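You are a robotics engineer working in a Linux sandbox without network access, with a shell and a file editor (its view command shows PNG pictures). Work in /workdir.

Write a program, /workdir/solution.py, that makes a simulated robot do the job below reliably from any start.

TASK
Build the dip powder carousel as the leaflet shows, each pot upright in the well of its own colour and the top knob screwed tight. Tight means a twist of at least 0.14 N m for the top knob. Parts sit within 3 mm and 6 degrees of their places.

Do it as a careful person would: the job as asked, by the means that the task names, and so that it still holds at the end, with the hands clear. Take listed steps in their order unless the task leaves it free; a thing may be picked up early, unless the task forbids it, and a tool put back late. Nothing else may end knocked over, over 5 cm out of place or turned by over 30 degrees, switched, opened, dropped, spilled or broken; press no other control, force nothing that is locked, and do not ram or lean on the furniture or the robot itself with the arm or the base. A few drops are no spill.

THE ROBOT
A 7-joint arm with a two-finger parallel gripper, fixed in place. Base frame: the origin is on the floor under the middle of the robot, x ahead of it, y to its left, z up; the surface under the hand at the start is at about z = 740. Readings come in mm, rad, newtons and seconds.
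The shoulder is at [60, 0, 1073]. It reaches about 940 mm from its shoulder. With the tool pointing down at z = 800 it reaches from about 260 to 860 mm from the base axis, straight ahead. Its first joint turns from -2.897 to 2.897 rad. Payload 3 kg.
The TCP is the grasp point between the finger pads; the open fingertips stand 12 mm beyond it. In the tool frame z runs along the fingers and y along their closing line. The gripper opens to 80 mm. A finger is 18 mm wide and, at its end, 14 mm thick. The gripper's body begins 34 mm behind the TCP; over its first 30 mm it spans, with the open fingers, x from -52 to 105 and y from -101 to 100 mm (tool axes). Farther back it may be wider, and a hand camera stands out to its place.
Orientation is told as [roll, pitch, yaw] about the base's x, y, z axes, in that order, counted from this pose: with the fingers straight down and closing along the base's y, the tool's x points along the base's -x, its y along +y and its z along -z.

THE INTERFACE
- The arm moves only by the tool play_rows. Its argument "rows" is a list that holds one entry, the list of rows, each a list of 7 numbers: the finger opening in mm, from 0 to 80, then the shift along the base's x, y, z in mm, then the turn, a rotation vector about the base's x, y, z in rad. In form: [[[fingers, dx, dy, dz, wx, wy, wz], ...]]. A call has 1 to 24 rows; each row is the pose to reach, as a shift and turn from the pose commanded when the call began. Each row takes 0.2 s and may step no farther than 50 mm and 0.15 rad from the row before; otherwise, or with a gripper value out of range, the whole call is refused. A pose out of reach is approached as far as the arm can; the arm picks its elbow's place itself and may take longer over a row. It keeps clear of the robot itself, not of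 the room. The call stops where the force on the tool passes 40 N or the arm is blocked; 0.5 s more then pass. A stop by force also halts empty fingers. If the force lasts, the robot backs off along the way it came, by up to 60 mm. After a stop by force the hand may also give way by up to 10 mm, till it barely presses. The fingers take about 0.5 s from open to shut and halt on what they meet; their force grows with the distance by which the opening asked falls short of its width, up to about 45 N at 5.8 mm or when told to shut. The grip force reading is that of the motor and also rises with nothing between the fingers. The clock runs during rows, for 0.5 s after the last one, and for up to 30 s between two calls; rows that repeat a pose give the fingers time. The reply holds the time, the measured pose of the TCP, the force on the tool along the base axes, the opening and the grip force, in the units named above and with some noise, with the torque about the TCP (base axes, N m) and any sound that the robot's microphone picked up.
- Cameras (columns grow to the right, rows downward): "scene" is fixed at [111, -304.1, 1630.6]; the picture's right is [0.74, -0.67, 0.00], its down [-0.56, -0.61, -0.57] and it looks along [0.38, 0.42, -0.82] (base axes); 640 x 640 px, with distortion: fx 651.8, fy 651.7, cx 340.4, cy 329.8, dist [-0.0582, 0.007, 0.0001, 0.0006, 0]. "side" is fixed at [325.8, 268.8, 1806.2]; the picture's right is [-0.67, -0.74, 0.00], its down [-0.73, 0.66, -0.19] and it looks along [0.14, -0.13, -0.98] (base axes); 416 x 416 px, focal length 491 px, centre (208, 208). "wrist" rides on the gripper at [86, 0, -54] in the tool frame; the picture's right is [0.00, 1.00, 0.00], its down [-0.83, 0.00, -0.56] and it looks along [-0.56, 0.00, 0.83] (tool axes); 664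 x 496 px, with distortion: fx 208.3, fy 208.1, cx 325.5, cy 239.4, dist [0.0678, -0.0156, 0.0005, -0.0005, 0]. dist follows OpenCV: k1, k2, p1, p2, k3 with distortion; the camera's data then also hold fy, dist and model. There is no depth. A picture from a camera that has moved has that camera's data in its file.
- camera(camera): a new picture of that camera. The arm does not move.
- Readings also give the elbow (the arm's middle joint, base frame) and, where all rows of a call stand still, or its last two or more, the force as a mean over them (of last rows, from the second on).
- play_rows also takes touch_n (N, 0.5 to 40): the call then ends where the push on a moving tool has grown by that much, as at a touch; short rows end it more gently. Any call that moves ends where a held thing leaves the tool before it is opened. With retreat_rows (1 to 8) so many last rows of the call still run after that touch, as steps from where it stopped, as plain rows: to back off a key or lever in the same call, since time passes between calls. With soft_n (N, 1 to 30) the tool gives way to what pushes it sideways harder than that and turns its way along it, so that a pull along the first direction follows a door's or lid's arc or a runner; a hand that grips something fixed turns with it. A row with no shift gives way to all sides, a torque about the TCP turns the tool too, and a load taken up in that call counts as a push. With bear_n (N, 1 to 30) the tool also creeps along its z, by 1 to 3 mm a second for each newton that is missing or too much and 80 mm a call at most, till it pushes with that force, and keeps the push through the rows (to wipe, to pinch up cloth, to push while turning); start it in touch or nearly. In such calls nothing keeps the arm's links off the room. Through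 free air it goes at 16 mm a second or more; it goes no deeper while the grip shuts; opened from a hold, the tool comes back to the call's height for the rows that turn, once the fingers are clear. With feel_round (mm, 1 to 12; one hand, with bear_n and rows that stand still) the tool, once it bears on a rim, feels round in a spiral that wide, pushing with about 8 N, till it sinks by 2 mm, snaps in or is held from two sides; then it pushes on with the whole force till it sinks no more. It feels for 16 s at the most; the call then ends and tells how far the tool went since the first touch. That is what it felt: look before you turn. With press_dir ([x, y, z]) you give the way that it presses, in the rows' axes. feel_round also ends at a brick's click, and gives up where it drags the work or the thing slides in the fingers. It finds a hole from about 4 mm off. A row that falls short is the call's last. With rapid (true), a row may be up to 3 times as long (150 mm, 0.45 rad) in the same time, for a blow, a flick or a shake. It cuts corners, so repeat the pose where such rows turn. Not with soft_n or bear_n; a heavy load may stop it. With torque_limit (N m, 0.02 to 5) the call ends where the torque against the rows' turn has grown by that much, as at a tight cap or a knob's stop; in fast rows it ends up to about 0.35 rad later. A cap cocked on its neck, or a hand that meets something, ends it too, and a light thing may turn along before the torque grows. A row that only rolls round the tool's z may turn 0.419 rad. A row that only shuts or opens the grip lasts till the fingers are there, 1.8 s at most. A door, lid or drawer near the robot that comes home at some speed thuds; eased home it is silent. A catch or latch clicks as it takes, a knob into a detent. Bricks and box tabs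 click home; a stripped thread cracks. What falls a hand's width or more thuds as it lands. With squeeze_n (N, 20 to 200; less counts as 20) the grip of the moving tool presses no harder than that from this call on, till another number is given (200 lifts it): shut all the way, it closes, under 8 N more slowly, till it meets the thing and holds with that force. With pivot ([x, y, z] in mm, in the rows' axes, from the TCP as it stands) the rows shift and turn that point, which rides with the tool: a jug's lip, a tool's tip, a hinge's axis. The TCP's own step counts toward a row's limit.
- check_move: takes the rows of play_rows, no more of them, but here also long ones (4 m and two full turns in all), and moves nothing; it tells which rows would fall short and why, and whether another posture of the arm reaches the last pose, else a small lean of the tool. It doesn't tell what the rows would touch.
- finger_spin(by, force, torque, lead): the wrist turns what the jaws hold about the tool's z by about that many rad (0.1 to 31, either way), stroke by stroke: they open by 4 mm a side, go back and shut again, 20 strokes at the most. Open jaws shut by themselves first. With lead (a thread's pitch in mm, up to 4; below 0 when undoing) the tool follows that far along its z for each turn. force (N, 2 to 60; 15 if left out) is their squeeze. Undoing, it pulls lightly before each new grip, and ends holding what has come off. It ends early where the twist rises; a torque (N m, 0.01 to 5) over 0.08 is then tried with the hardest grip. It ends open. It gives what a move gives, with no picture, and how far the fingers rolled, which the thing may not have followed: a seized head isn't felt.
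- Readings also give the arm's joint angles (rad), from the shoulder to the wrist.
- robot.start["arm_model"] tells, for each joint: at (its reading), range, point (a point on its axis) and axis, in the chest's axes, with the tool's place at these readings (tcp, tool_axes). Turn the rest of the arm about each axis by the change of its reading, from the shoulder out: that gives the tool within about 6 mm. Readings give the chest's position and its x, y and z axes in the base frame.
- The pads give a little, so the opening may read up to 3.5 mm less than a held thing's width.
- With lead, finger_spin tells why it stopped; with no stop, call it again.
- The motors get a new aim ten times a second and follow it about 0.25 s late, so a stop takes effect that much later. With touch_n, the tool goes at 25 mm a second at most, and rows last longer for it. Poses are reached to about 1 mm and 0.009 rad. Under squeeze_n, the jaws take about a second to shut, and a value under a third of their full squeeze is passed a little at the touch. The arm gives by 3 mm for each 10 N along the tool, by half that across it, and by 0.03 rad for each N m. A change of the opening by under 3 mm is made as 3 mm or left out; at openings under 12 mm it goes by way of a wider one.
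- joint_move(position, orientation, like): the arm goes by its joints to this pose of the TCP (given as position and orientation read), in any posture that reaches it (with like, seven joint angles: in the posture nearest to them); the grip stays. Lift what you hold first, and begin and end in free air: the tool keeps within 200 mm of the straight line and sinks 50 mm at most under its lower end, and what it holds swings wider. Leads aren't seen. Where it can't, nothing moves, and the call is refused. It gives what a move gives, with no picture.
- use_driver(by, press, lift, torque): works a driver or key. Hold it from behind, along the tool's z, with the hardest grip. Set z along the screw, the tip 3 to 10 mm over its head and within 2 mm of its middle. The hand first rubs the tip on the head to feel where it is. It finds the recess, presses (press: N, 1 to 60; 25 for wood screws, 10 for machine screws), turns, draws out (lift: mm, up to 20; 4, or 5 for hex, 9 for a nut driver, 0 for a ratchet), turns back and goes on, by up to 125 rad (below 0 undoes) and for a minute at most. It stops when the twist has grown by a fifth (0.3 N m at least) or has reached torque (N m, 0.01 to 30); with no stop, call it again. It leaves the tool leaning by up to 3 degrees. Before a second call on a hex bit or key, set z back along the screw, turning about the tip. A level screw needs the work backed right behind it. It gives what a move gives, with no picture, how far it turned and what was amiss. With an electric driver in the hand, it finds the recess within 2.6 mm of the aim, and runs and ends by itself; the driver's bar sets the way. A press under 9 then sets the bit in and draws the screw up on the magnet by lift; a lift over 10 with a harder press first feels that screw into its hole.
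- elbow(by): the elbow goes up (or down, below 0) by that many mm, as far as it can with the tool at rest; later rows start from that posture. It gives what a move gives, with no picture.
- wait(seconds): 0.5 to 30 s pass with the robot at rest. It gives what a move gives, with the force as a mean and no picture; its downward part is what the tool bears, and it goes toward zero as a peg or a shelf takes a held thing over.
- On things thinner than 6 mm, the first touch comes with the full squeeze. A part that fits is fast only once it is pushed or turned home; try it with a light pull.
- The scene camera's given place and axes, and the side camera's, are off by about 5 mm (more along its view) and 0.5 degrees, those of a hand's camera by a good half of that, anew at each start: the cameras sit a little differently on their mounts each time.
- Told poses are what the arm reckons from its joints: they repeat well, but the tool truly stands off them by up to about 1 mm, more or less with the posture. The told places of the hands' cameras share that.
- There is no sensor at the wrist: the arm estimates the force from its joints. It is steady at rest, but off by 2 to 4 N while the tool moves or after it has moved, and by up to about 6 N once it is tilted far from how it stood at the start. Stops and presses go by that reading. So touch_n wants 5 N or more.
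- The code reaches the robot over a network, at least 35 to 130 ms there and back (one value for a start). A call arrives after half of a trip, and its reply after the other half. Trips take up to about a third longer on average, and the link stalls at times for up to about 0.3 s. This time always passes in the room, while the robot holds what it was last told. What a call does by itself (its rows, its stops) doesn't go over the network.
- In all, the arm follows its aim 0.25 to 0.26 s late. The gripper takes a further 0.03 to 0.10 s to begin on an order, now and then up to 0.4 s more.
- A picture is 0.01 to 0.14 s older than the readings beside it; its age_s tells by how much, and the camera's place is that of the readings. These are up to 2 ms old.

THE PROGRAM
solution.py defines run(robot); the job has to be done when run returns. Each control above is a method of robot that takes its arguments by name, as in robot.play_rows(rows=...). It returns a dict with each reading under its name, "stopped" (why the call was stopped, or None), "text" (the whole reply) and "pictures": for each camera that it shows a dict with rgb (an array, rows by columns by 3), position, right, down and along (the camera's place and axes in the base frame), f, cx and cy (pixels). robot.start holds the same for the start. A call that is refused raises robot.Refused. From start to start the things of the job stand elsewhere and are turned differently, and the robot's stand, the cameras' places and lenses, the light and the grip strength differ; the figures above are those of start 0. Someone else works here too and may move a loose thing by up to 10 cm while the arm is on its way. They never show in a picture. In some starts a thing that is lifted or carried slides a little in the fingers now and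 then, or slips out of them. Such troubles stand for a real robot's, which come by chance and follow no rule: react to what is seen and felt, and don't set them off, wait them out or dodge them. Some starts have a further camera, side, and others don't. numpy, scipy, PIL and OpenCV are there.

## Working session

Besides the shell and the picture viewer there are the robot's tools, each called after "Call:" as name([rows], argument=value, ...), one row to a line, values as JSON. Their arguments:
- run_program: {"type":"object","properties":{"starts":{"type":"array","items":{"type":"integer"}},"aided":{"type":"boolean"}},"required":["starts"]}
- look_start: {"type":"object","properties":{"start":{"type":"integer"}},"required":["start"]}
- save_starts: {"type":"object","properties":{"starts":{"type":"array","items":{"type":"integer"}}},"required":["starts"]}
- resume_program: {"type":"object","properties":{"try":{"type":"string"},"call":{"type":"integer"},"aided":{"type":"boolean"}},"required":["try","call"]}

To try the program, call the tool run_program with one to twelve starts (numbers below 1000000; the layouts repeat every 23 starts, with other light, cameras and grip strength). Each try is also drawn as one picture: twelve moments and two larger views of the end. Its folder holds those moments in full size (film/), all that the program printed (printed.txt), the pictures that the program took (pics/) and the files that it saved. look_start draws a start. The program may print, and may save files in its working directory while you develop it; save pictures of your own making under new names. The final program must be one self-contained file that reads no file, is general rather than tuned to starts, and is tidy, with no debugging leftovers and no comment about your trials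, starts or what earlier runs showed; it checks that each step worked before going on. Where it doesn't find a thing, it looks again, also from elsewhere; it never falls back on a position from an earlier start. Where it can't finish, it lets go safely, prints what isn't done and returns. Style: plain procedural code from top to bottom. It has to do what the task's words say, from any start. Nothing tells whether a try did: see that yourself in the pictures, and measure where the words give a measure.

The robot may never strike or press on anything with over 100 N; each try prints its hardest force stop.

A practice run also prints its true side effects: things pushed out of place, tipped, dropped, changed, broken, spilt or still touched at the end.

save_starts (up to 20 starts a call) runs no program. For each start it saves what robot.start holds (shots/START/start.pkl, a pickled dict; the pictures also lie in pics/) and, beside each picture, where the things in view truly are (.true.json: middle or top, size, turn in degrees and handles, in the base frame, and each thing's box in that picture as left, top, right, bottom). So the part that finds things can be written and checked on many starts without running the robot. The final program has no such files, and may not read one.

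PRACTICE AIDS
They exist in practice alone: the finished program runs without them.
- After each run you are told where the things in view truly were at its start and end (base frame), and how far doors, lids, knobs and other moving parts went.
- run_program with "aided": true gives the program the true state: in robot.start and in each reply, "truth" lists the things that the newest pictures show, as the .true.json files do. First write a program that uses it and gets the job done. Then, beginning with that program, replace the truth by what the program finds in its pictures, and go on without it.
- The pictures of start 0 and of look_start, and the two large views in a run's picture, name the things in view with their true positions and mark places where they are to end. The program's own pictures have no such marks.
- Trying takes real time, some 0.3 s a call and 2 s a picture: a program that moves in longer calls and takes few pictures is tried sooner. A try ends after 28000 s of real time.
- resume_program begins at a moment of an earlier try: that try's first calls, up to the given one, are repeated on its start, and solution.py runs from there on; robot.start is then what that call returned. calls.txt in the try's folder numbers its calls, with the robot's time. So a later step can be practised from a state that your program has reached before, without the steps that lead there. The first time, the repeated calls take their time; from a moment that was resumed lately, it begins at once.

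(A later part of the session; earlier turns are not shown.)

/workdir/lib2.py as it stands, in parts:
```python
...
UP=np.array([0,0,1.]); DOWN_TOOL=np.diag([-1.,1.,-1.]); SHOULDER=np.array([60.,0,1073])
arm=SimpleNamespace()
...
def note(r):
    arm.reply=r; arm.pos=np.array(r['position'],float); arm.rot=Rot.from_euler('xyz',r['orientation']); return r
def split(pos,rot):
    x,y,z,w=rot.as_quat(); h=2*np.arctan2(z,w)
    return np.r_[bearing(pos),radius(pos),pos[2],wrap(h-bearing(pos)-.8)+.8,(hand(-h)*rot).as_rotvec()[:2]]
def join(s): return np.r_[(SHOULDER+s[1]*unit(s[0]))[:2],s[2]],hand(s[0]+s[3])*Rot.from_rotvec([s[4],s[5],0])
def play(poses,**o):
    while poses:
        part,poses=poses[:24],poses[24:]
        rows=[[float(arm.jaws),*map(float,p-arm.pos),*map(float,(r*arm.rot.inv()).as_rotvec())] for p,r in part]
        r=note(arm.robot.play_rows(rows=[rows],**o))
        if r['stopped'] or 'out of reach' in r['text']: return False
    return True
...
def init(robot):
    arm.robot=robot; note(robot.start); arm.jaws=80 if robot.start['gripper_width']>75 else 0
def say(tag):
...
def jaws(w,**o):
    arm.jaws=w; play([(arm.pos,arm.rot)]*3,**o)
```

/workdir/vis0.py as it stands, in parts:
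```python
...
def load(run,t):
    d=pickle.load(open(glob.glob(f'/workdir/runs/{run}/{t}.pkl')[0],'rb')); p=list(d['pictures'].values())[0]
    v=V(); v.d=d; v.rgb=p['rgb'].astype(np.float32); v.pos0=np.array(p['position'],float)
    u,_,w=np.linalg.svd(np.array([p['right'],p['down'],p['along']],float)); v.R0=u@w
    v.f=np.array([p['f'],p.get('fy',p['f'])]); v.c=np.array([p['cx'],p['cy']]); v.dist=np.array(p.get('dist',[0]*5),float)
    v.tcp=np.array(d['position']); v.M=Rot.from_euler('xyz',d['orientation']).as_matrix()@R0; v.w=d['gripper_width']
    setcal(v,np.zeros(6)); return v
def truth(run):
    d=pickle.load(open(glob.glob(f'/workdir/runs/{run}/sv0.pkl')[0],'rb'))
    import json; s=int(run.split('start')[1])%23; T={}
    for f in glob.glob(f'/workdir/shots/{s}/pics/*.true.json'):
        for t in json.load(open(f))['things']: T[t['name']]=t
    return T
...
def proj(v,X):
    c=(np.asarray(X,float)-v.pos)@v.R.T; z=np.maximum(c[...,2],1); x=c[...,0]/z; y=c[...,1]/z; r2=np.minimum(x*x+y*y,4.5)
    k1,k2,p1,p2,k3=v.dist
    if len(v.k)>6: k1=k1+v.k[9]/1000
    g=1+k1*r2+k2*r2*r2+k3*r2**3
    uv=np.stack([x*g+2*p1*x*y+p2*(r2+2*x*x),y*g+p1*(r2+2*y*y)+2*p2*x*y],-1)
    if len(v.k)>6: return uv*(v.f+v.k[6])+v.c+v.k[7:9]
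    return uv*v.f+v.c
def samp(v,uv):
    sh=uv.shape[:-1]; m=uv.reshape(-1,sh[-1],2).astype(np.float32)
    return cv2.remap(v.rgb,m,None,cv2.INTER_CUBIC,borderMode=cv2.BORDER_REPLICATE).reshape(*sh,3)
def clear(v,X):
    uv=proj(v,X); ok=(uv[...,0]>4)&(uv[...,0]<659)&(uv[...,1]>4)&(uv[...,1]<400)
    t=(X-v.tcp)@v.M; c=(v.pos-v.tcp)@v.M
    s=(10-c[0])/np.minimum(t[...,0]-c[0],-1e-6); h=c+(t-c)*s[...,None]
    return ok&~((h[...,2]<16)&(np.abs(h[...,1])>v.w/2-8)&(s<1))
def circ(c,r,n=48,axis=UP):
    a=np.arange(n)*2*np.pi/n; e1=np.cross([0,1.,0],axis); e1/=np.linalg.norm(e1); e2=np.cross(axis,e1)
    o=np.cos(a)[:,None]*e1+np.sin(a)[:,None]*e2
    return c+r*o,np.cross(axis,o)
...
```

View /workdir/tmp/a.png

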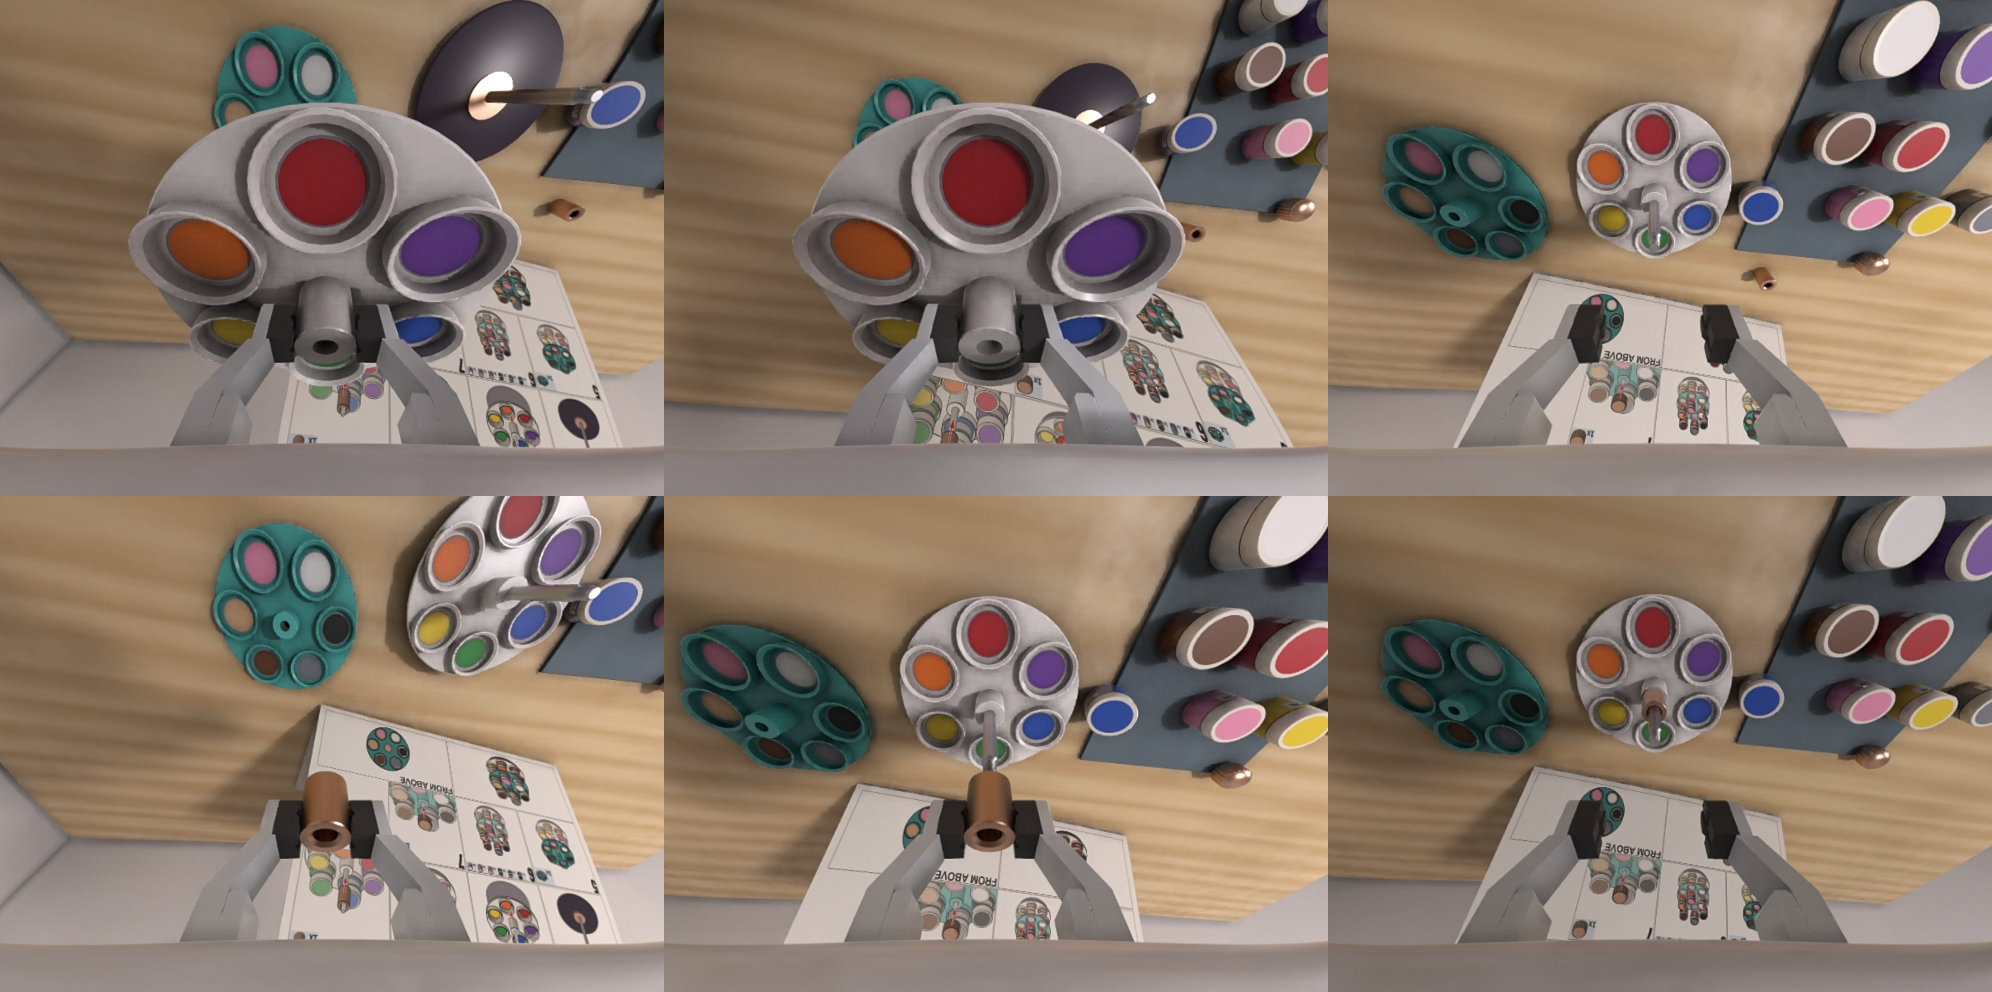

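```bash
cd /workdir && tail -10 runs/014_start0/calls.txt | cut -c1-100; cat lib2.py > solution.py; cat >> solution.py <<'EOF'
def run(robot):
    init(robot); arm.jaws=45
    def st(tag):
        t={x['name']:x['yaw'] for x in robot.camera(camera='wrist')['truth']}; r=arm.reply
        print(tag,round(np.degrees(r['orientation'][2]),1),r['wrist_torque'][2],t.get('top knob'),t.get('carousel foot'),t.get('teal turntable'),r['stopped'] or '',r.get('sound',''))
    jaws(45); st('open'); jaws(0); st('shut')
    for i in range(16):
        play([(arm.pos,Rot.from_rotvec([0,0,-.025])*arm.rot)]*2); st('t')
    jaws(45); st('open')
EOF
```

```text
119 238.3 s play_rows
120 239.4 s play_rows
121 306.8 s finger_spin
122 306.8 s camera
123 329.0 s finger_spin
124 329.1 s camera
125 341.5 s finger_spin
126 341.6 s camera
127 343.0 s play_rows
128 343.0 s camera
```

Call:
resume_program(try="014_start0", call=123, aided=true)

```text
start 0: the program ran to its end; ended at 350 s after 38 calls; force stops 0; side effects: none; picture: runs/015_start0/film.png
truly, at the start (base frame, mm): carousel foot middle [535.0, 54.0, 802.0], turned -79.0 degrees; red powder pot middle [464.0, 275.0, 763.0], turned -90.0 degrees; orange powder pot middle [340.0, 211.0, 763.0], turned -90.0 degrees; yellow powder pot middle [526.0, 339.0, 763.0], turned -90.0 degrees; green powder pot middle [326.0, 430.0, 757.0], turned -1.0 degrees; blue powder pot middle [532.0, 171.0, 762.0], turned -1.0 degrees; purple powder pot middle [402.0, 275.0, 763.0], turned -90.0 degrees; white turntable middle [398.0, -166.0, 756.0], turned -85.0 degrees; white powder pot middle [402.0, 211.0, 763.0], turned -90.0 degrees; pink powder pot middle [526.0, 275.0, 763.0], turned -90.0 degrees; beige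 powder pot middle [340.0, 275.0, 763.0], turned -90.0 degrees; brown powder pot middle [464.0, 211.0, 763.0], turned -90.0 degrees; grey powder pot middle [518.0, 408.0, 757.0], turned -92.0 degrees; black powder pot middle [426.0, 387.0, 760.0], turned 148.0 degrees; teal turntable middle [585.0, -155.0, 756.0], turned -90.0 degrees; spacer sleeve middle [648.0, 229.0, 754.0], turned 51.0 degrees
truly, at the end (base frame, mm): red powder pot middle [464.0, 275.0, 763.0], turned -90.0 degrees; orange powder pot middle [340.0, 211.0, 763.0], turned -90.0 degrees; yellow powder pot middle [526.0, 339.0, 763.0], turned -90.0 degrees; green powder pot middle [326.0, 430.0, 757.0], turned -1.0 degrees; blue powder pot middle [532.0, 171.0, 762.0], turned -1.0 degrees; purple powder pot middle [402.0, 275.0, 763.0], turned -90.0 degrees; white turntable middle [535.0, 54.0, 776.0], turned -66.0 degrees; white powder pot middle [402.0, 211.0, 763.0], turned -90.0 degrees; pink powder pot middle [526.0, 275.0, 763.0], turned -90.0 degrees; beige powder pot middle [340.0, 275.0, 763.0], turned -90.0 degrees; brown powder pot middle [464.0, 211.0, 763.0], turned -90.0 degrees; grey powder pot middle [518.0, 408.0, 757.0], turned -92.0 degrees; black powder pot middle [426.0, 387.0, 760.0], turned 148.0 degrees; teal turntable middle [535.0, 54.0, 836.0], turned -82.0 degrees; top knob middle [535.0, 54.0, 864.0], turned 66.0 degrees; jar board middle [460.0, 275.0, 743.0], turned -90.0 degrees
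open 11.8 -0.02 87.0 None -68.0  
shut 11.8 -0.02 87.0 None -68.0  
t 11.2 0.3 86.0 None -68.0  
t 9.7 0.27 85.0 None -68.0  
t 8.1 0.27 83.0 None -68.0  
t 7.0 0.22 82.0 None -68.0  
t 5.5 0.26 81.0 None -68.0  
t 4.3 0.37 79.0 None -69.0  
t 3.0 0.57 78.0 None -70.0  
t 1.5 0.44 77.0 None -71.0  
t 0.2 0.6 75.0 None -72.0  
t -1.6 0.5 74.0 None -74.0  
t -2.8 0.37 73.0 None -75.0  
t -4.2 0.49 71.0 None -77.0  
t -5.9 0.41 70.0 None -78.0  
t -7.1 0.49 68.0 None -79.0  
t -8.3 0.46 67.0 None -80.0  
t -9.8 0.53 66.0 None -82.0  
open -10.9 -0.14 66.0 None -82.0
```

```bash
cd /workdir && cat > t2.py <<'EOF'
from vis0 import *
import collections
np.set_printoptions(precision=2,suppress=True,linewidth=200)
runs=[r.split('/')[-1] for r in sorted(glob.glob('runs/010_*')+glob.glob('runs/006_*'))]
S=collections.defaultdict(list)
WW='yellow green blue purple red orange'.split(); WT='beige brown grey black white pink'.split()
for run in runs:
    vs=[load(run,f'sv{i}') for i in range(4)]
    px=np.concatenate([v.rgb[:300:4,::4].reshape(-1,3) for v in vs]); m=(px[:,0]>1.3*px[:,2])&(px[:,1]>1.12*px[:,2])&(px[:,0]>1.05*px[:,1])&(px[:,0]<1.35*px[:,1]); wood=np.median(px[m],0)
    g=1
    rim=[]
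    for v in vs:
        for t in v.d['truth']:
            c=np.array([*t['centre'][:2],t['foot_top_z'][1]]); n=t['name']
            def S_(key,X):
                ok=clear(v,X)
                if ok.all(): col=np.median(samp(v,proj(v,X)[None])[0],0); S[key].append(col/wood); return col
            if 'pot' in n and t['tilt']==0:
                S_(n,circ(c,6,12)[0])
                if 'white' in n:
                    r=S_('rim',circ(c,10,12)[0])
                    if r is not None: rim.append(r)
            if 'turnt' in n:
                S_(n,circ(c-27*UP,25,12)[0])
                for i,w in enumerate(WW if 'white' in n else WT):
                    a=np.radians(t['yaw']+60*i); S_('well '+w,circ(c-27*UP+57*np.array([np.cos(a),np.sin(a),0]),5,8)[0])
            if 'foot' in n: S_('foot',circ(c*[1,1,0]+752*UP,48,12)[0]); S_('washer',circ(c*[1,1,0]+760*UP,13,12)[0])
    print(run,wood,np.median(rim,0)/wood if rim else '')
for k in sorted(S):
    a=np.array(S[k])*[.88,.70,.49]; l=np.log(a+.01); f=np.c_[l[:,0]-l[:,1],l[:,1]-l[:,2],l.mean(1)]
    print(f'{k:18}',len(a),np.median(a,0),'rg',np.percentile(f[:,0],[5,50,95]),'gb',np.percentile(f[:,1],[5,50,95]),'L',np.percentile(f[:,2],[5,50,95]))
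EOF
python t2.py
```

```text
006_start0 [154. 124.  96.] [1.4  1.65 2.14]
006_start1 [132. 107.  84.] 
006_start11 [164. 139. 103.] [1.26 1.46 1.91]
006_start2 [163. 133.  96.] [1.44 1.66 2.16]
006_start4 [160. 137. 105.] [1.24 1.45 1.89]
006_start5 [125. 106.  86.] [1.43 1.7  2.21]
006_start6 [160. 127.  95.] [1.42 1.68 2.17]
006_start9 [161. 129. 102.] [1.4  1.65 2.15]
010_start23 [161. 131.  95.] [1.53 1.79 2.35]
010_start24 [159. 129.  96.] 
010_start25 [192. 151. 118.] [1.28 1.54 1.98]
010_start26 [164. 128.  94.] 
010_start29 [162. 125.  91.] [1.33 1.56 2.05]
010_start31 [153. 132.  97.] [1.29 1.51 2.  ]
010_start32 [158. 123.  93.] [1.16 1.36 1.76]
010_start33 [127. 107.  84.] [1.37 1.63 2.13]
beige powder pot   34 [1.11 0.88 0.63] rg [0.2  0.24 0.28] gb [0.23 0.32 0.37] L [-0.68 -0.15  0.02]
black powder pot   29 [0.31 0.29 0.27] rg [0.05 0.08 0.11] gb [0.04 0.07 0.1 ] L [-1.74 -1.2  -0.7 ]
blue powder pot    44 [0.27 0.41 0.76] rg [-0.41 -0.33 -0.22] gb [-0.64 -0.59 -0.49] L [-1.31 -0.79 -0.58]
brown powder pot   49 [0.56 0.35 0.24] rg [0.25 0.44 0.49] gb [0.16 0.35 0.41] L [-1.51 -0.98 -0.54]
foot               40 [0.29 0.24 0.26] rg [0.15 0.19 0.23] gb [-0.12 -0.05 -0.01] L [-1.62 -1.29 -1.07]
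green powder pot   35 [0.43 0.8  0.41] rg [-0.71 -0.59 -0.3 ] gb [0.4  0.63 0.76] L [-0.94 -0.64 -0.33]
grey powder pot    37 [0.74 0.72 0.69] rg [0.02 0.04 0.06] gb [0.02 0.04 0.05] L [-0.47 -0.32 -0.14]
orange powder pot  18 [1.13 0.54 0.23] rg [0.5  0.69 0.76] gb [0.37 0.81 0.89] L [-0.98 -0.63 -0.24]
pink powder pot    49 [1.17 0.71 0.79] rg [0.4  0.48 0.55] gb [-0.12 -0.08 -0.05] L [-0.73 -0.13  0.  ]
purple powder pot  45 [0.62 0.37 0.73] rg [0.24 0.5  0.6 ] gb [-0.77 -0.66 -0.29] L [-1.07 -0.57 -0.23]
red powder pot     48 [0.93 0.26 0.27] rg [0.74 1.2  1.39] gb [-0.06 -0.    0.05] L [-1.39 -0.88 -0.41]
rim                34 [1.2  1.14 1.04] rg [0.03 0.06 0.1 ] gb [0.07 0.09 0.13] L [-0.31  0.12  0.24]
teal turntable     34 [0.25 0.51 0.46] rg [-0.75 -0.7  -0.6 ] gb [0.09 0.11 0.14] L [-1.33 -0.91 -0.76]
washer             46 [0.6  0.44 0.32] rg [0.26 0.31 0.33] gb [0.23 0.29 0.31] L [-1.06 -0.8  -0.44]
well beige         32 [0.74 0.57 0.4 ] rg [0.22 0.25 0.27] gb [0.32 0.35 0.37] L [-1.1  -0.57 -0.45]
well black         41 [0.16 0.15 0.14] rg [-0.05  0.04  0.08] gb [0.03 0.06 0.11] L [-2.44 -1.81 -1.55]
well blue          38 [0.23 0.33 0.63] rg [-0.43 -0.35 -0.24] gb [-0.66 -0.61 -0.51] L [-1.52 -0.98 -0.82]
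well brown         31 [0.36 0.22 0.14] rg [0.4  0.43 0.47] gb [0.35 0.4  0.46] L [-1.93 -1.44 -1.24]
well green         31 [0.26 0.55 0.26] rg [-0.76 -0.69 -0.62] gb [0.64 0.74 0.79] L [-1.49 -1.07 -0.94]
well grey          35 [0.45 0.45 0.43] rg [-0.04  0.01  0.04] gb [0.02 0.04 0.08] L [-1.48 -0.79 -0.69]
well orange        27 [0.92 0.44 0.19] rg [0.65 0.72 0.75] gb [0.59 0.78 0.9 ] L [-1.   -0.81 -0.67]
well pink          34 [0.84 0.5  0.56] rg [0.49 0.51 0.53] gb [-0.14 -0.11 -0.07] L [-0.94 -0.47 -0.34]
well purple        32 [0.47 0.28 0.56] rg [0.36 0.52 0.61] gb [-0.79 -0.68 -0.53] L [-1.36 -0.83 -0.67]
well red           27 [0.75 0.2  0.21] rg [0.91 1.23 1.44] gb [-0.07 -0.01  0.03] L [-1.58 -1.11 -0.87]
well white         38 [0.89 0.85 0.78] rg [0.03 0.05 0.07] gb [0.05 0.09 0.13] L [-0.8  -0.16 -0.06]
well yellow        28 [0.9  0.74 0.19] rg [0.18 0.19 0.22] gb [1.16 1.32 1.37] L [-0.98 -0.65 -0.55]
white powder pot   34 [1.2  1.13 1.03] rg [0.04 0.06 0.1 ] gb [0.07 0.09 0.13] L [-0.31  0.12  0.24]
white turntable    29 [0.85 0.79 0.71] rg [0.07 0.08 0.11] gb [0.08 0.1  0.12] L [-0.36 -0.24 -0.16]
yellow powder pot  38 [1.23 1.05 0.33] rg [0.09 0.17 0.22] gb [0.61 1.15 1.3 ] L [-0.79 -0.24 -0.03]
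```

```bash
mkdir -p /workdir/src && cd /workdir && cat > src/a_head.py <<'EOF'
"""Build the dip powder carousel. Lengths are in mm, angles in rad, forces in N.

A thing's pose is the middle of its top face and its turn. A hand pose is the
place of the TCP and the turn from the pose with the fingers straight down.
"""
from copy import copy
from types import SimpleNamespace

import cv2
import numpy as np
from scipy.ndimage import gaussian_filter1d, maximum_filter
from scipy.optimize import least_squares, linear_sum_assignment
from scipy.spatial.transform import Rotation

UP = np.array([0.0, 0.0, 1.0])
FLAT = np.array([1.0, 1.0, 0.0])
TOOL_DOWN = np.diag([-1.0, 1.0, -1.0])
SHOULDER = np.array([60.0, 0.0, 1073.0])
TABLE, MAT = 740.0, 746.0

# Radius and height of each kind of part.
SIZE = {"foot": (70, 124), "turntable": (82, 32), "pot": (20, 34), "sleeve": (11, 28), "knob": (15, 20)}
WELL_CIRCLE, WELL_FLOOR, WELL_WALL = 57.0, 27.0, 9.0
LEAFLET_WIDTH, LEAFLET_SLOPE = 420.0, np.radians(60)

# The leaflet's order, which also runs clockwise round each turntable.
WELLS = {"white turntable": ["purple", "blue", "green", "yellow", "orange", "red"],
         "teal turntable": ["black", "grey", "brown", "beige", "pink", "white"]}
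# Colours as fractions of the white of a lid.
WOOD = np.array([0.733, 0.614, 0.471])
COLOURS = {"purple": (0.53, 0.33, 0.72), "blue": (0.26, 0.39, 0.81), "green": (0.29, 0.65, 0.33),
           "yellow": (1.01, 0.87, 0.24), "orange": (1.03, 0.52, 0.24), "red": (0.84, 0.24, 0.27),
           "black": (0.18, 0.18, 0.18), "grey": (0.51, 0.53, 0.55), "brown": (0.40, 0.26, 0.18),
           "beige": (0.83, 0.67, 0.51), "pink": (0.94, 0.59, 0.72), "white": (1.0, 1.0, 1.0)}

arm = SimpleNamespace()
scene = SimpleNamespace()


# ---------------------------------------------------------------- geometry

def unit(angle):
    return np.stack([np.cos(angle), np.sin(angle), np.zeros_like(angle, float)], -1)


def wrap(angle):
    return (angle + np.pi) % (2 * np.pi) - np.pi


def span(vector):
    """Length as seen from above."""
    return np.hypot(vector[..., 0], vector[..., 1])


def bearing(point, origin=SHOULDER):
    return np.arctan2(point[1] - origin[1], point[0] - origin[0])


def circle(count):
    return unit(np.arange(count) * 2 * np.pi / count)


def turned(heading, lean=0.0):
    """A turn about the vertical; with a lean, the hand's camera side goes down."""
    return Rotation.from_euler("xyz", [0, -lean, heading])


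def heading_of(turn):
    _, _, z, w = turn.as_quat()
    return wrap(2 * np.arctan2(z, w))


def tilt_of(turn):
    return np.arccos(np.clip(turn.apply(UP)[2], -1, 1))


def new_thing(name, top, yaw=0.0):
    return SimpleNamespace(name=name, kind=name.split()[-1], top=np.array(top, float), turn=turned(yaw), filled=[])


def well(turntable, colour):
    """The middle of a well's floor."""
    angle = -WELLS[turntable.name].index(colour) * np.pi / 3
    return turntable.top + turntable.turn.apply(WELL_CIRCLE * unit(angle) - WELL_FLOOR * UP)


def solids(things):
    """Upright cylinders round these things, as rows of x, y, top, radius, height."""
    rows = []
    for thing in things:
        radius, height = SIZE[thing.kind]
        if thing.kind == "foot":
            rows += [[*thing.top, 4.5, height], [*thing.top - 104 * UP, 20, 20], [*thing.top - 110 * UP, radius, 14]]
        elif thing.kind == "turntable":
            rows += [[*thing.top, 13, height], [*thing.top - 18 * UP, radius, 14]]
            rows += [[*well(thing, colour) + 34 * UP, *SIZE["pot"]] for colour in thing.filled]
        else:
            rise = radius * np.sin(tilt_of(thing.turn))
            rows.append([*thing.top + rise * UP, radius, height + 2 * rise])
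    return np.array(rows).reshape(-1, 5)
EOF
cat > src/b_vision.py <<'EOF'


# ---------------------------------------------------------------- pictures

def make_view(picture):
    """A picture of the hand camera with all that is needed to interpret it."""
    u, _, v = np.linalg.svd(np.array([picture["right"], picture["down"], picture["along"]], float))
    return SimpleNamespace(
        rgb=picture["rgb"].astype(np.float32) / scene.white, eye=np.array(picture["position"], float), axes=u @ v,
        focal=np.array([picture["f"], picture.get("fy", picture["f"])]), middle=np.array([picture["cx"], picture["cy"]]),
        dist=picture.get("dist", [0] * 5), tcp=arm.place, tool=arm.turn.as_matrix() @ TOOL_DOWN,
        opening=arm.reading["gripper_width"], held=solids([held_thing()] if arm.held else []))


def balance(views):
    """Scale the colours so that the table's wood looks the same in any light."""
    pixels = np.concatenate([view.rgb[:300:4, ::4].reshape(-1, 3) for view in views])
    red, green, blue = pixels.T
    wooden = (red > 1.3 * blue) & (green > 1.12 * blue) & (red > 1.05 * green) & (red < 1.4 * green)
    gain = (np.median(pixels[wooden], 0) / WOOD).astype(np.float32)
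    scene.white = scene.white * gain
    for view in views:
        view.rgb /= gain


def project(view, points, mount=None):
    """Pixels of points, allowing for the camera's shift and turn on its mount."""
    mount = scene.mount if mount is None else mount
    local = ((points - view.eye) @ view.axes.T - mount[:3]) @ Rotation.from_rotvec(mount[3:]).as_matrix()
    x, y = (local[..., i] / np.maximum(local[..., 2], 1) for i in (0, 1))
    k1, k2, p1, p2, k3 = view.dist
    r2 = np.minimum(x * x + y * y, 4.5)
    gain = 1 + r2 * (k1 + r2 * (k2 + r2 * k3))
    return view.middle + view.focal * np.stack([x * gain + 2 * p1 * x * y + p2 * (r2 + 2 * x * x),
                                                y * gain + 2 * p2 * x * y + p1 * (r2 + 2 * y * y)], -1)


def sample(view, pixels):
    grid = pixels.reshape(-1, pixels.shape[-2], 2).astype(np.float32)
    colours = cv2.remap(view.rgb, grid, None, cv2.INTER_CUBIC, borderMode=cv2.BORDER_REPLICATE)
    return np.maximum(colours.reshape(*pixels.shape[:-1], 3), 0.02)


def in_sight(view, points, blocks=()):
    """Which points lie in the picture, hidden neither by the hand nor by the cylinders."""
    pixels = project(view, points)
    seen = np.all((pixels > 4) & (pixels < np.array(view.rgb.shape[1::-1]) - 5), -1)
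    eye, rays = (view.eye - view.tcp) @ view.tool, (points - view.eye) @ view.tool
    share = (10 - eye[0]) / np.minimum(rays[..., 0], -1e-6)
    side, depth = (eye[i] + share * rays[..., i] for i in (1, 2))
    seen &= (share > 1) | (depth > 17) | ((depth > -22) & (abs(side) < view.opening / 2 * np.minimum(share, 0.8) / share.clip(0.8) - 2))
    rays = view.eye - points
    for *top, radius, height in [*view.held, *blocks]:
        offset = top - points
        low, high = (np.clip((offset[..., 2] - drop) / rays[..., 2], 0, 1) for drop in (height, 1.5))
        share = np.clip((offset * rays)[..., :2].sum(-1) / (span(rays) ** 2 + 1e-9), low, high)
        inside = (span(offset) < radius + 2) & (offset[..., 2] < height)
        seen &= inside | (high <= low) | (span(share[..., None] * rays - offset) > radius + 1)
    return seen


def hue(rgb):
    """Logarithms of red over green, of green over blue, and of the brightness."""
    red, green, blue = np.moveaxis(np.log(rgb), -1, 0)
    return red - green, green - blue, (red + green + blue) / 3


# ---------------------------------------------------------------- measuring a known thing

def ring(middle, radius, contrast, wall=0.0):
    """Points of a round edge across which the colour mix `contrast` falls outward."""
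    return np.array([[*middle + radius * out, *out, *contrast, wall] for out in circle(32)])


def lid_rings(middle, colour):
    inner = [] if colour == "white" else [ring(middle, 16.5, (-0.4, -0.4, -0.4))]
    return [ring(middle, 20, (0, 0, 1))] + inner


def outline(thing):
    """The edges by which a thing is measured, in its own frame."""
    if thing.kind == "pot":
        return np.concatenate(lid_rings(0 * UP, thing.name.split()[0]))
    if thing.kind == "foot":
        return np.concatenate([ring(-104 * UP, 20, (1.5, 0, -1.5)), ring(-116 * UP, 70, (-1, 0, 1))])
    if thing.kind == "sleeve":
        return ring(0 * UP, 5.5, (-1, 0, 0))
    rings = []
    for colour in WELLS[thing.name]:
        floor = well(new_thing(thing.name, 0 * UP), colour)
        tint = np.array(COLOURS[colour]) - np.mean(COLOURS[colour])
        contrast = (1.3, -0.9, 0) if thing.name == "teal turntable" else tint / np.linalg.norm(tint)
        rings += lid_rings(floor + 34 * UP, colour) if colour in thing.filled else [ring(floor, 16.4, contrast, WELL_WALL)]
    return np.concatenate(rings)


def match_edges(view, thing, reach, blocks):
    """Search up to `reach` pixels across the thing's outline for the edges in a picture."""
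    model = outline(thing)
    points, out = thing.top + thing.turn.apply(model[:, :3]), thing.turn.apply(model[:, 3:6])
    rays = view.eye - points
    over_wall = span(16.4 * out + rays * (model[:, 9] / rays[:, 2])[:, None]) < 20.5
    seen = over_wall & in_sight(view, points, blocks)
    match = SimpleNamespace(view=view, sought=seen.sum(), points=model[:0, :3], pixels=model[:0, :2], normals=model[:0, :2])
    if match.sought < 6:
        return match
    model, points, out = model[seen], points[seen], out[seen]
    pixels = project(view, points)
    along = project(view, points + np.cross(thing.turn.apply(UP), out) / 10) - pixels
    along /= np.linalg.norm(along, axis=1, keepdims=True)
    normals = along[:, ::-1] * [-1, 1]
    normals *= np.sign(((project(view, points + out / 10) - pixels) * normals).sum(1, keepdims=True))
    steps = np.arange(-reach - 2, reach + 2.1, 0.25)
    lines = pixels[:, None] + steps[:, None] * normals[:, None]
    colours = sum(sample(view, lines + shift * along[:, None]) for shift in (-1, 0, 1)) / 3
    fall = -4 * gaussian_filter1d(np.einsum("nsc,nc->ns", colours, model[:, 6:9]), 2, axis=1, order=1)
    peaks = (fall >= np.roll(fall, 1, 1)) & (fall >= np.roll(fall, -1, 1)) & (abs(steps) <= reach) & (fall > 0.012)
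    best = np.argmax(peaks * np.sqrt(abs(fall)) * np.exp(-0.5 * (steps / reach) ** 2), 1)
    found = peaks.any(1)
    before, at, after = (np.take_along_axis(fall, (best + k).clip(0)[:, None], 1)[:, 0] for k in (-1, 0, 1))
    shift = steps[best] + 0.125 * (before - after) / np.minimum(before - 2 * at + after, -1e-9)
    match.points, match.normals = model[found, :3], normals[found]
    match.pixels = (pixels + shift[:, None] * normals)[found]
    return match


def shifted(thing, change):
    thing = copy(thing)
    thing.top, thing.turn = thing.top + change[:3], Rotation.from_rotvec(change[3:]) * thing.turn
    return thing


def misfit(match, thing, mount=None):
    pixels = project(match.view, thing.top + match.points @ thing.turn.as_matrix().T, mount)
    return ((pixels - match.pixels) * match.normals).sum(1)


def fit(thing, views, play, reaches=(5, 3, 2, 1.5)):
    """The pose that fits the pictures best, within about `play` (x, y, z and three turns) of the given one.

    The result's `support` is the share of its outline that lies on edges, `sought` the amount in sight.
    """
    change, play = np.zeros(6), np.array(play, float)
    others = [other for other in scene.things.values() if other.name != thing.name and span(other.top - thing.top) > 25]
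    others += [scene.things["foot"]] if thing.name in scene.done - {"foot"} else []
    for reach in reaches:
        now = shifted(thing, change)
        matches = [match_edges(view, now, reach, solids(others + [now])) for view in views]

        def errors(share):
            moved = shifted(thing, share * play)
            misses = np.concatenate([misfit(match, moved) for match in matches]) * 3 / reach
            return np.r_[np.sign(misses) * np.sqrt(np.log1p(misses ** 2)), share]

        change = least_squares(errors, change / play, max_nfev=8).x * play
    thing = shifted(thing, change)
    thing.matches, thing.sought = matches, sum(match.sought for match in matches)
    thing.support = sum((abs(misfit(match, thing)) < 1).sum() for match in matches) / max(thing.sought, 16)
    return thing


def solve_mount(turntable, matches):
    """The camera's shift and turn on its mount, from pictures of a turntable that lies flat."""
    play = np.array([3, 3, 3, 0.006, 0.006, 0.006, 10, 10, 0.3, 0.002, 0.002, 0.1])

    def errors(share):
        moved = shifted(turntable, (share * play)[6:])
        return np.concatenate([misfit(match, moved, (share * play)[:6]) for match in matches] + [share])

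    result = least_squares(errors, np.zeros(12), loss="soft_l1")
    return result.x[:6] * play[:6], np.median(abs(result.fun))
EOF
cat > off.py <<'EOF'
import pickle,glob,json,os,time
exec(''.join(open(f).read() for f in sorted(glob.glob('/workdir/src/[a-c]_*.py'))))
np.set_printoptions(precision=2,suppress=True,linewidth=220)
def reset():
    scene.white=np.ones(3,np.float32); scene.mount=np.zeros(6); scene.things={}; scene.done=set(); scene.leaflet=None; arm.held=None
def V(run,t):
    d=pickle.load(open(f'/workdir/runs/{run}/{t}.pkl','rb')); arm.reading=d; arm.place=np.array(d['position'],float); arm.turn=Rotation.from_euler('xyz',d['orientation'])
    v=make_view(d['pictures']['wrist']); v.truth={tname(t['name']):t for t in d['truth']}; return v
def tname(n): return n.replace(' powder','').replace('carousel ','').replace('spacer ','').replace('top ','')
def T2(t):
    n=tname(t['name']); top=np.array([*t['centre'][:2],t['centre'][2]+t['size'][2]/2])
    return new_thing(n,top,np.radians(t['yaw']+180))
def begin(run):
    reset(); vs=[V(run,f'sv{i}') for i in range(4)]; balance(vs); return vs
RUNS=[r.split('/')[-1] for r in sorted(glob.glob('/workdir/runs/006_*')+glob.glob('/workdir/runs/010_*'))]
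EOF
cat > t3.py <<'EOF'
from off import *
for run in RUNS[:8]:
    begin(run); vs=[V(run,f'cal{i}') for i in range(7)]
    tt=[T2(v.truth['white turntable']) if 'white turntable' in v.truth else None for v in vs]; t=tt[-1]
    vs=[v for v,x in zip(vs,tt) if x is not None and span(x.top-t.top)<1]
    t0=time.time(); fs=[fit(t,[v],[10,10,3,.01,.01,.1],(8,5,3,2,1.5)) for v in vs]
    m,e=solve_mount(t,[f.matches[0] for f in fs]); scene.mount=m
    gs=[fit(t,[v],[10,10,.01,.001,.001,.1]) for v in vs]
    print(run,len(vs),m*[1,1,1,57,57,57],round(e,2),np.array([f.support for f in fs]),'sd',np.std([g.top for g in gs],0)[:2],'err',np.mean([g.top for g in gs],0)-t.top,round(time.time()-t0,1))
EOF
python t3.py
```

```text
006_start0 7 [ 0.41  0.94  4.02  0.35  0.05 -0.06] 0.56 [0.73 0.87 0.77 0.71 0.78 0.84 0.75] sd [0.19 0.27] err [-0.38  0.74  0.  ] 0.7
006_start1 7 [-0.05 -0.32 -2.22 -0.26 -0.06 -0.04] 0.6 [0.68 0.8  0.77 0.67 0.7  0.8  0.74] sd [0.27 0.17] err [-0.9  -0.31 -0.  ] 0.6
006_start11 7 [ 2.1   1.73 -2.61 -0.37  0.02 -0.  ] 0.58 [0.71 0.81 0.79 0.7  0.76 0.86 0.76] sd [0.14 0.12] err [-0.22  0.66 -0.  ] 0.6
006_start2 7 [-0.66 -0.44 -6.66 -0.03 -0.27 -0.2 ] 0.57 [0.84 0.89 0.81 0.72 0.83 0.84 0.81] sd [0.17 0.08] err [0.15 0.7  0.  ] 0.7
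006_start4 7 [-1.33  2.26 -1.73 -0.3   0.16 -0.34] 0.58 [0.75 0.8  0.78 0.73 0.77 0.82 0.76] sd [0.11 0.1 ] err [-0.45 -1.11 -0.  ] 0.6
006_start5 7 [-1.24 -0.36  2.53 -0.19  0.21  0.29] 0.6 [0.7  0.74 0.76 0.65 0.71 0.82 0.72] sd [0.2 0.1] err [-1.88  0.1  -0.  ] 0.6
006_start6 7 [-0.94  1.02 -2.03 -0.11 -0.02  0.01] 0.59 [0.76 0.85 0.78 0.68 0.79 0.81 0.77] sd [0.2  0.14] err [-0.6  -0.18  0.  ] 0.6
006_start9 7 [-2.24 -0.78  0.95 -0.25  0.1  -0.01] 0.56 [0.78 0.85 0.78 0.74 0.84 0.92 0.8 ] sd [0.21 0.13] err [0.06 1.33 0.  ] 0.6
```

```bash
cd /workdir && cat > t4.py <<'EOF'
from off import *
for run in RUNS[:8]:
    begin(run); vs=[V(run,f'cal{i}') for i in range(7)]
    t=T2(vs[-1].truth['white turntable'])
    fs=[fit(t,[v],[10,10,3,.01,.01,.1],(8,5,3,2.5)) for v in vs]; ms=[f.matches[0] for f in fs]
    def err(x):
        mv=shifted(t,np.r_[x[6:9],0,0,x[9]/100]); o=[]
        for m in ms:
            P=m.points; a=np.round(np.arctan2(P[:,1],P[:,0])/(np.pi/3))*np.pi/3; c=57*unit(a)-27*UP; mm=copy(m); mm.points=c+(P-c)*(1+x[10]/16.4)+x[11]*unit(a)
            o.append(misfit(mm,mv,np.r_[x[:3],x[3:6]/200]))
        return np.concatenate(o+[x*.01])
    r=least_squares(err,np.zeros(12),loss='soft_l1',f_scale=.3); print(run,r.x,np.median(abs(r.fun)).round(2))
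EOF
python t4.py
```

```text
006_start0 [ 0.42  0.62  3.78  0.86  0.23 -0.6  -0.43  0.72  0.61  0.51 -0.52  0.45] 0.22
006_start1 [-0.17 -0.05 -0.69 -0.56 -0.12 -0.01 -0.91 -0.34  0.9  -0.6  -0.77 -0.26] 0.15
006_start11 [ 2.18  1.64 -1.8  -1.3   0.01 -0.05 -0.3   0.61  0.68  0.24 -0.64  0.05] 0.15
006_start2 [-0.39 -0.19 -5.62  0.13 -1.2  -0.62  0.08  0.64  1.17  0.94 -0.67 -0.08] 0.12
006_start4 [-1.21  2.39 -0.79 -0.88  0.52 -1.42 -0.53 -1.14  0.77  0.97 -0.66 -0.01] 0.13
006_start5 [-1.26 -0.41  3.44 -0.67  0.85  0.74 -1.84  0.01  0.63 -0.87 -0.7   0.02] 0.16
006_start6 [-1.03  1.13 -1.17 -0.27  0.06 -0.13 -0.62 -0.25  1.16  0.65 -0.66  0.  ] 0.12
006_start9 [-2.14 -0.49  1.88 -0.57  0.28 -0.06  0.    1.17  1.41 -0.32 -0.63 -0.07] 0.11
```

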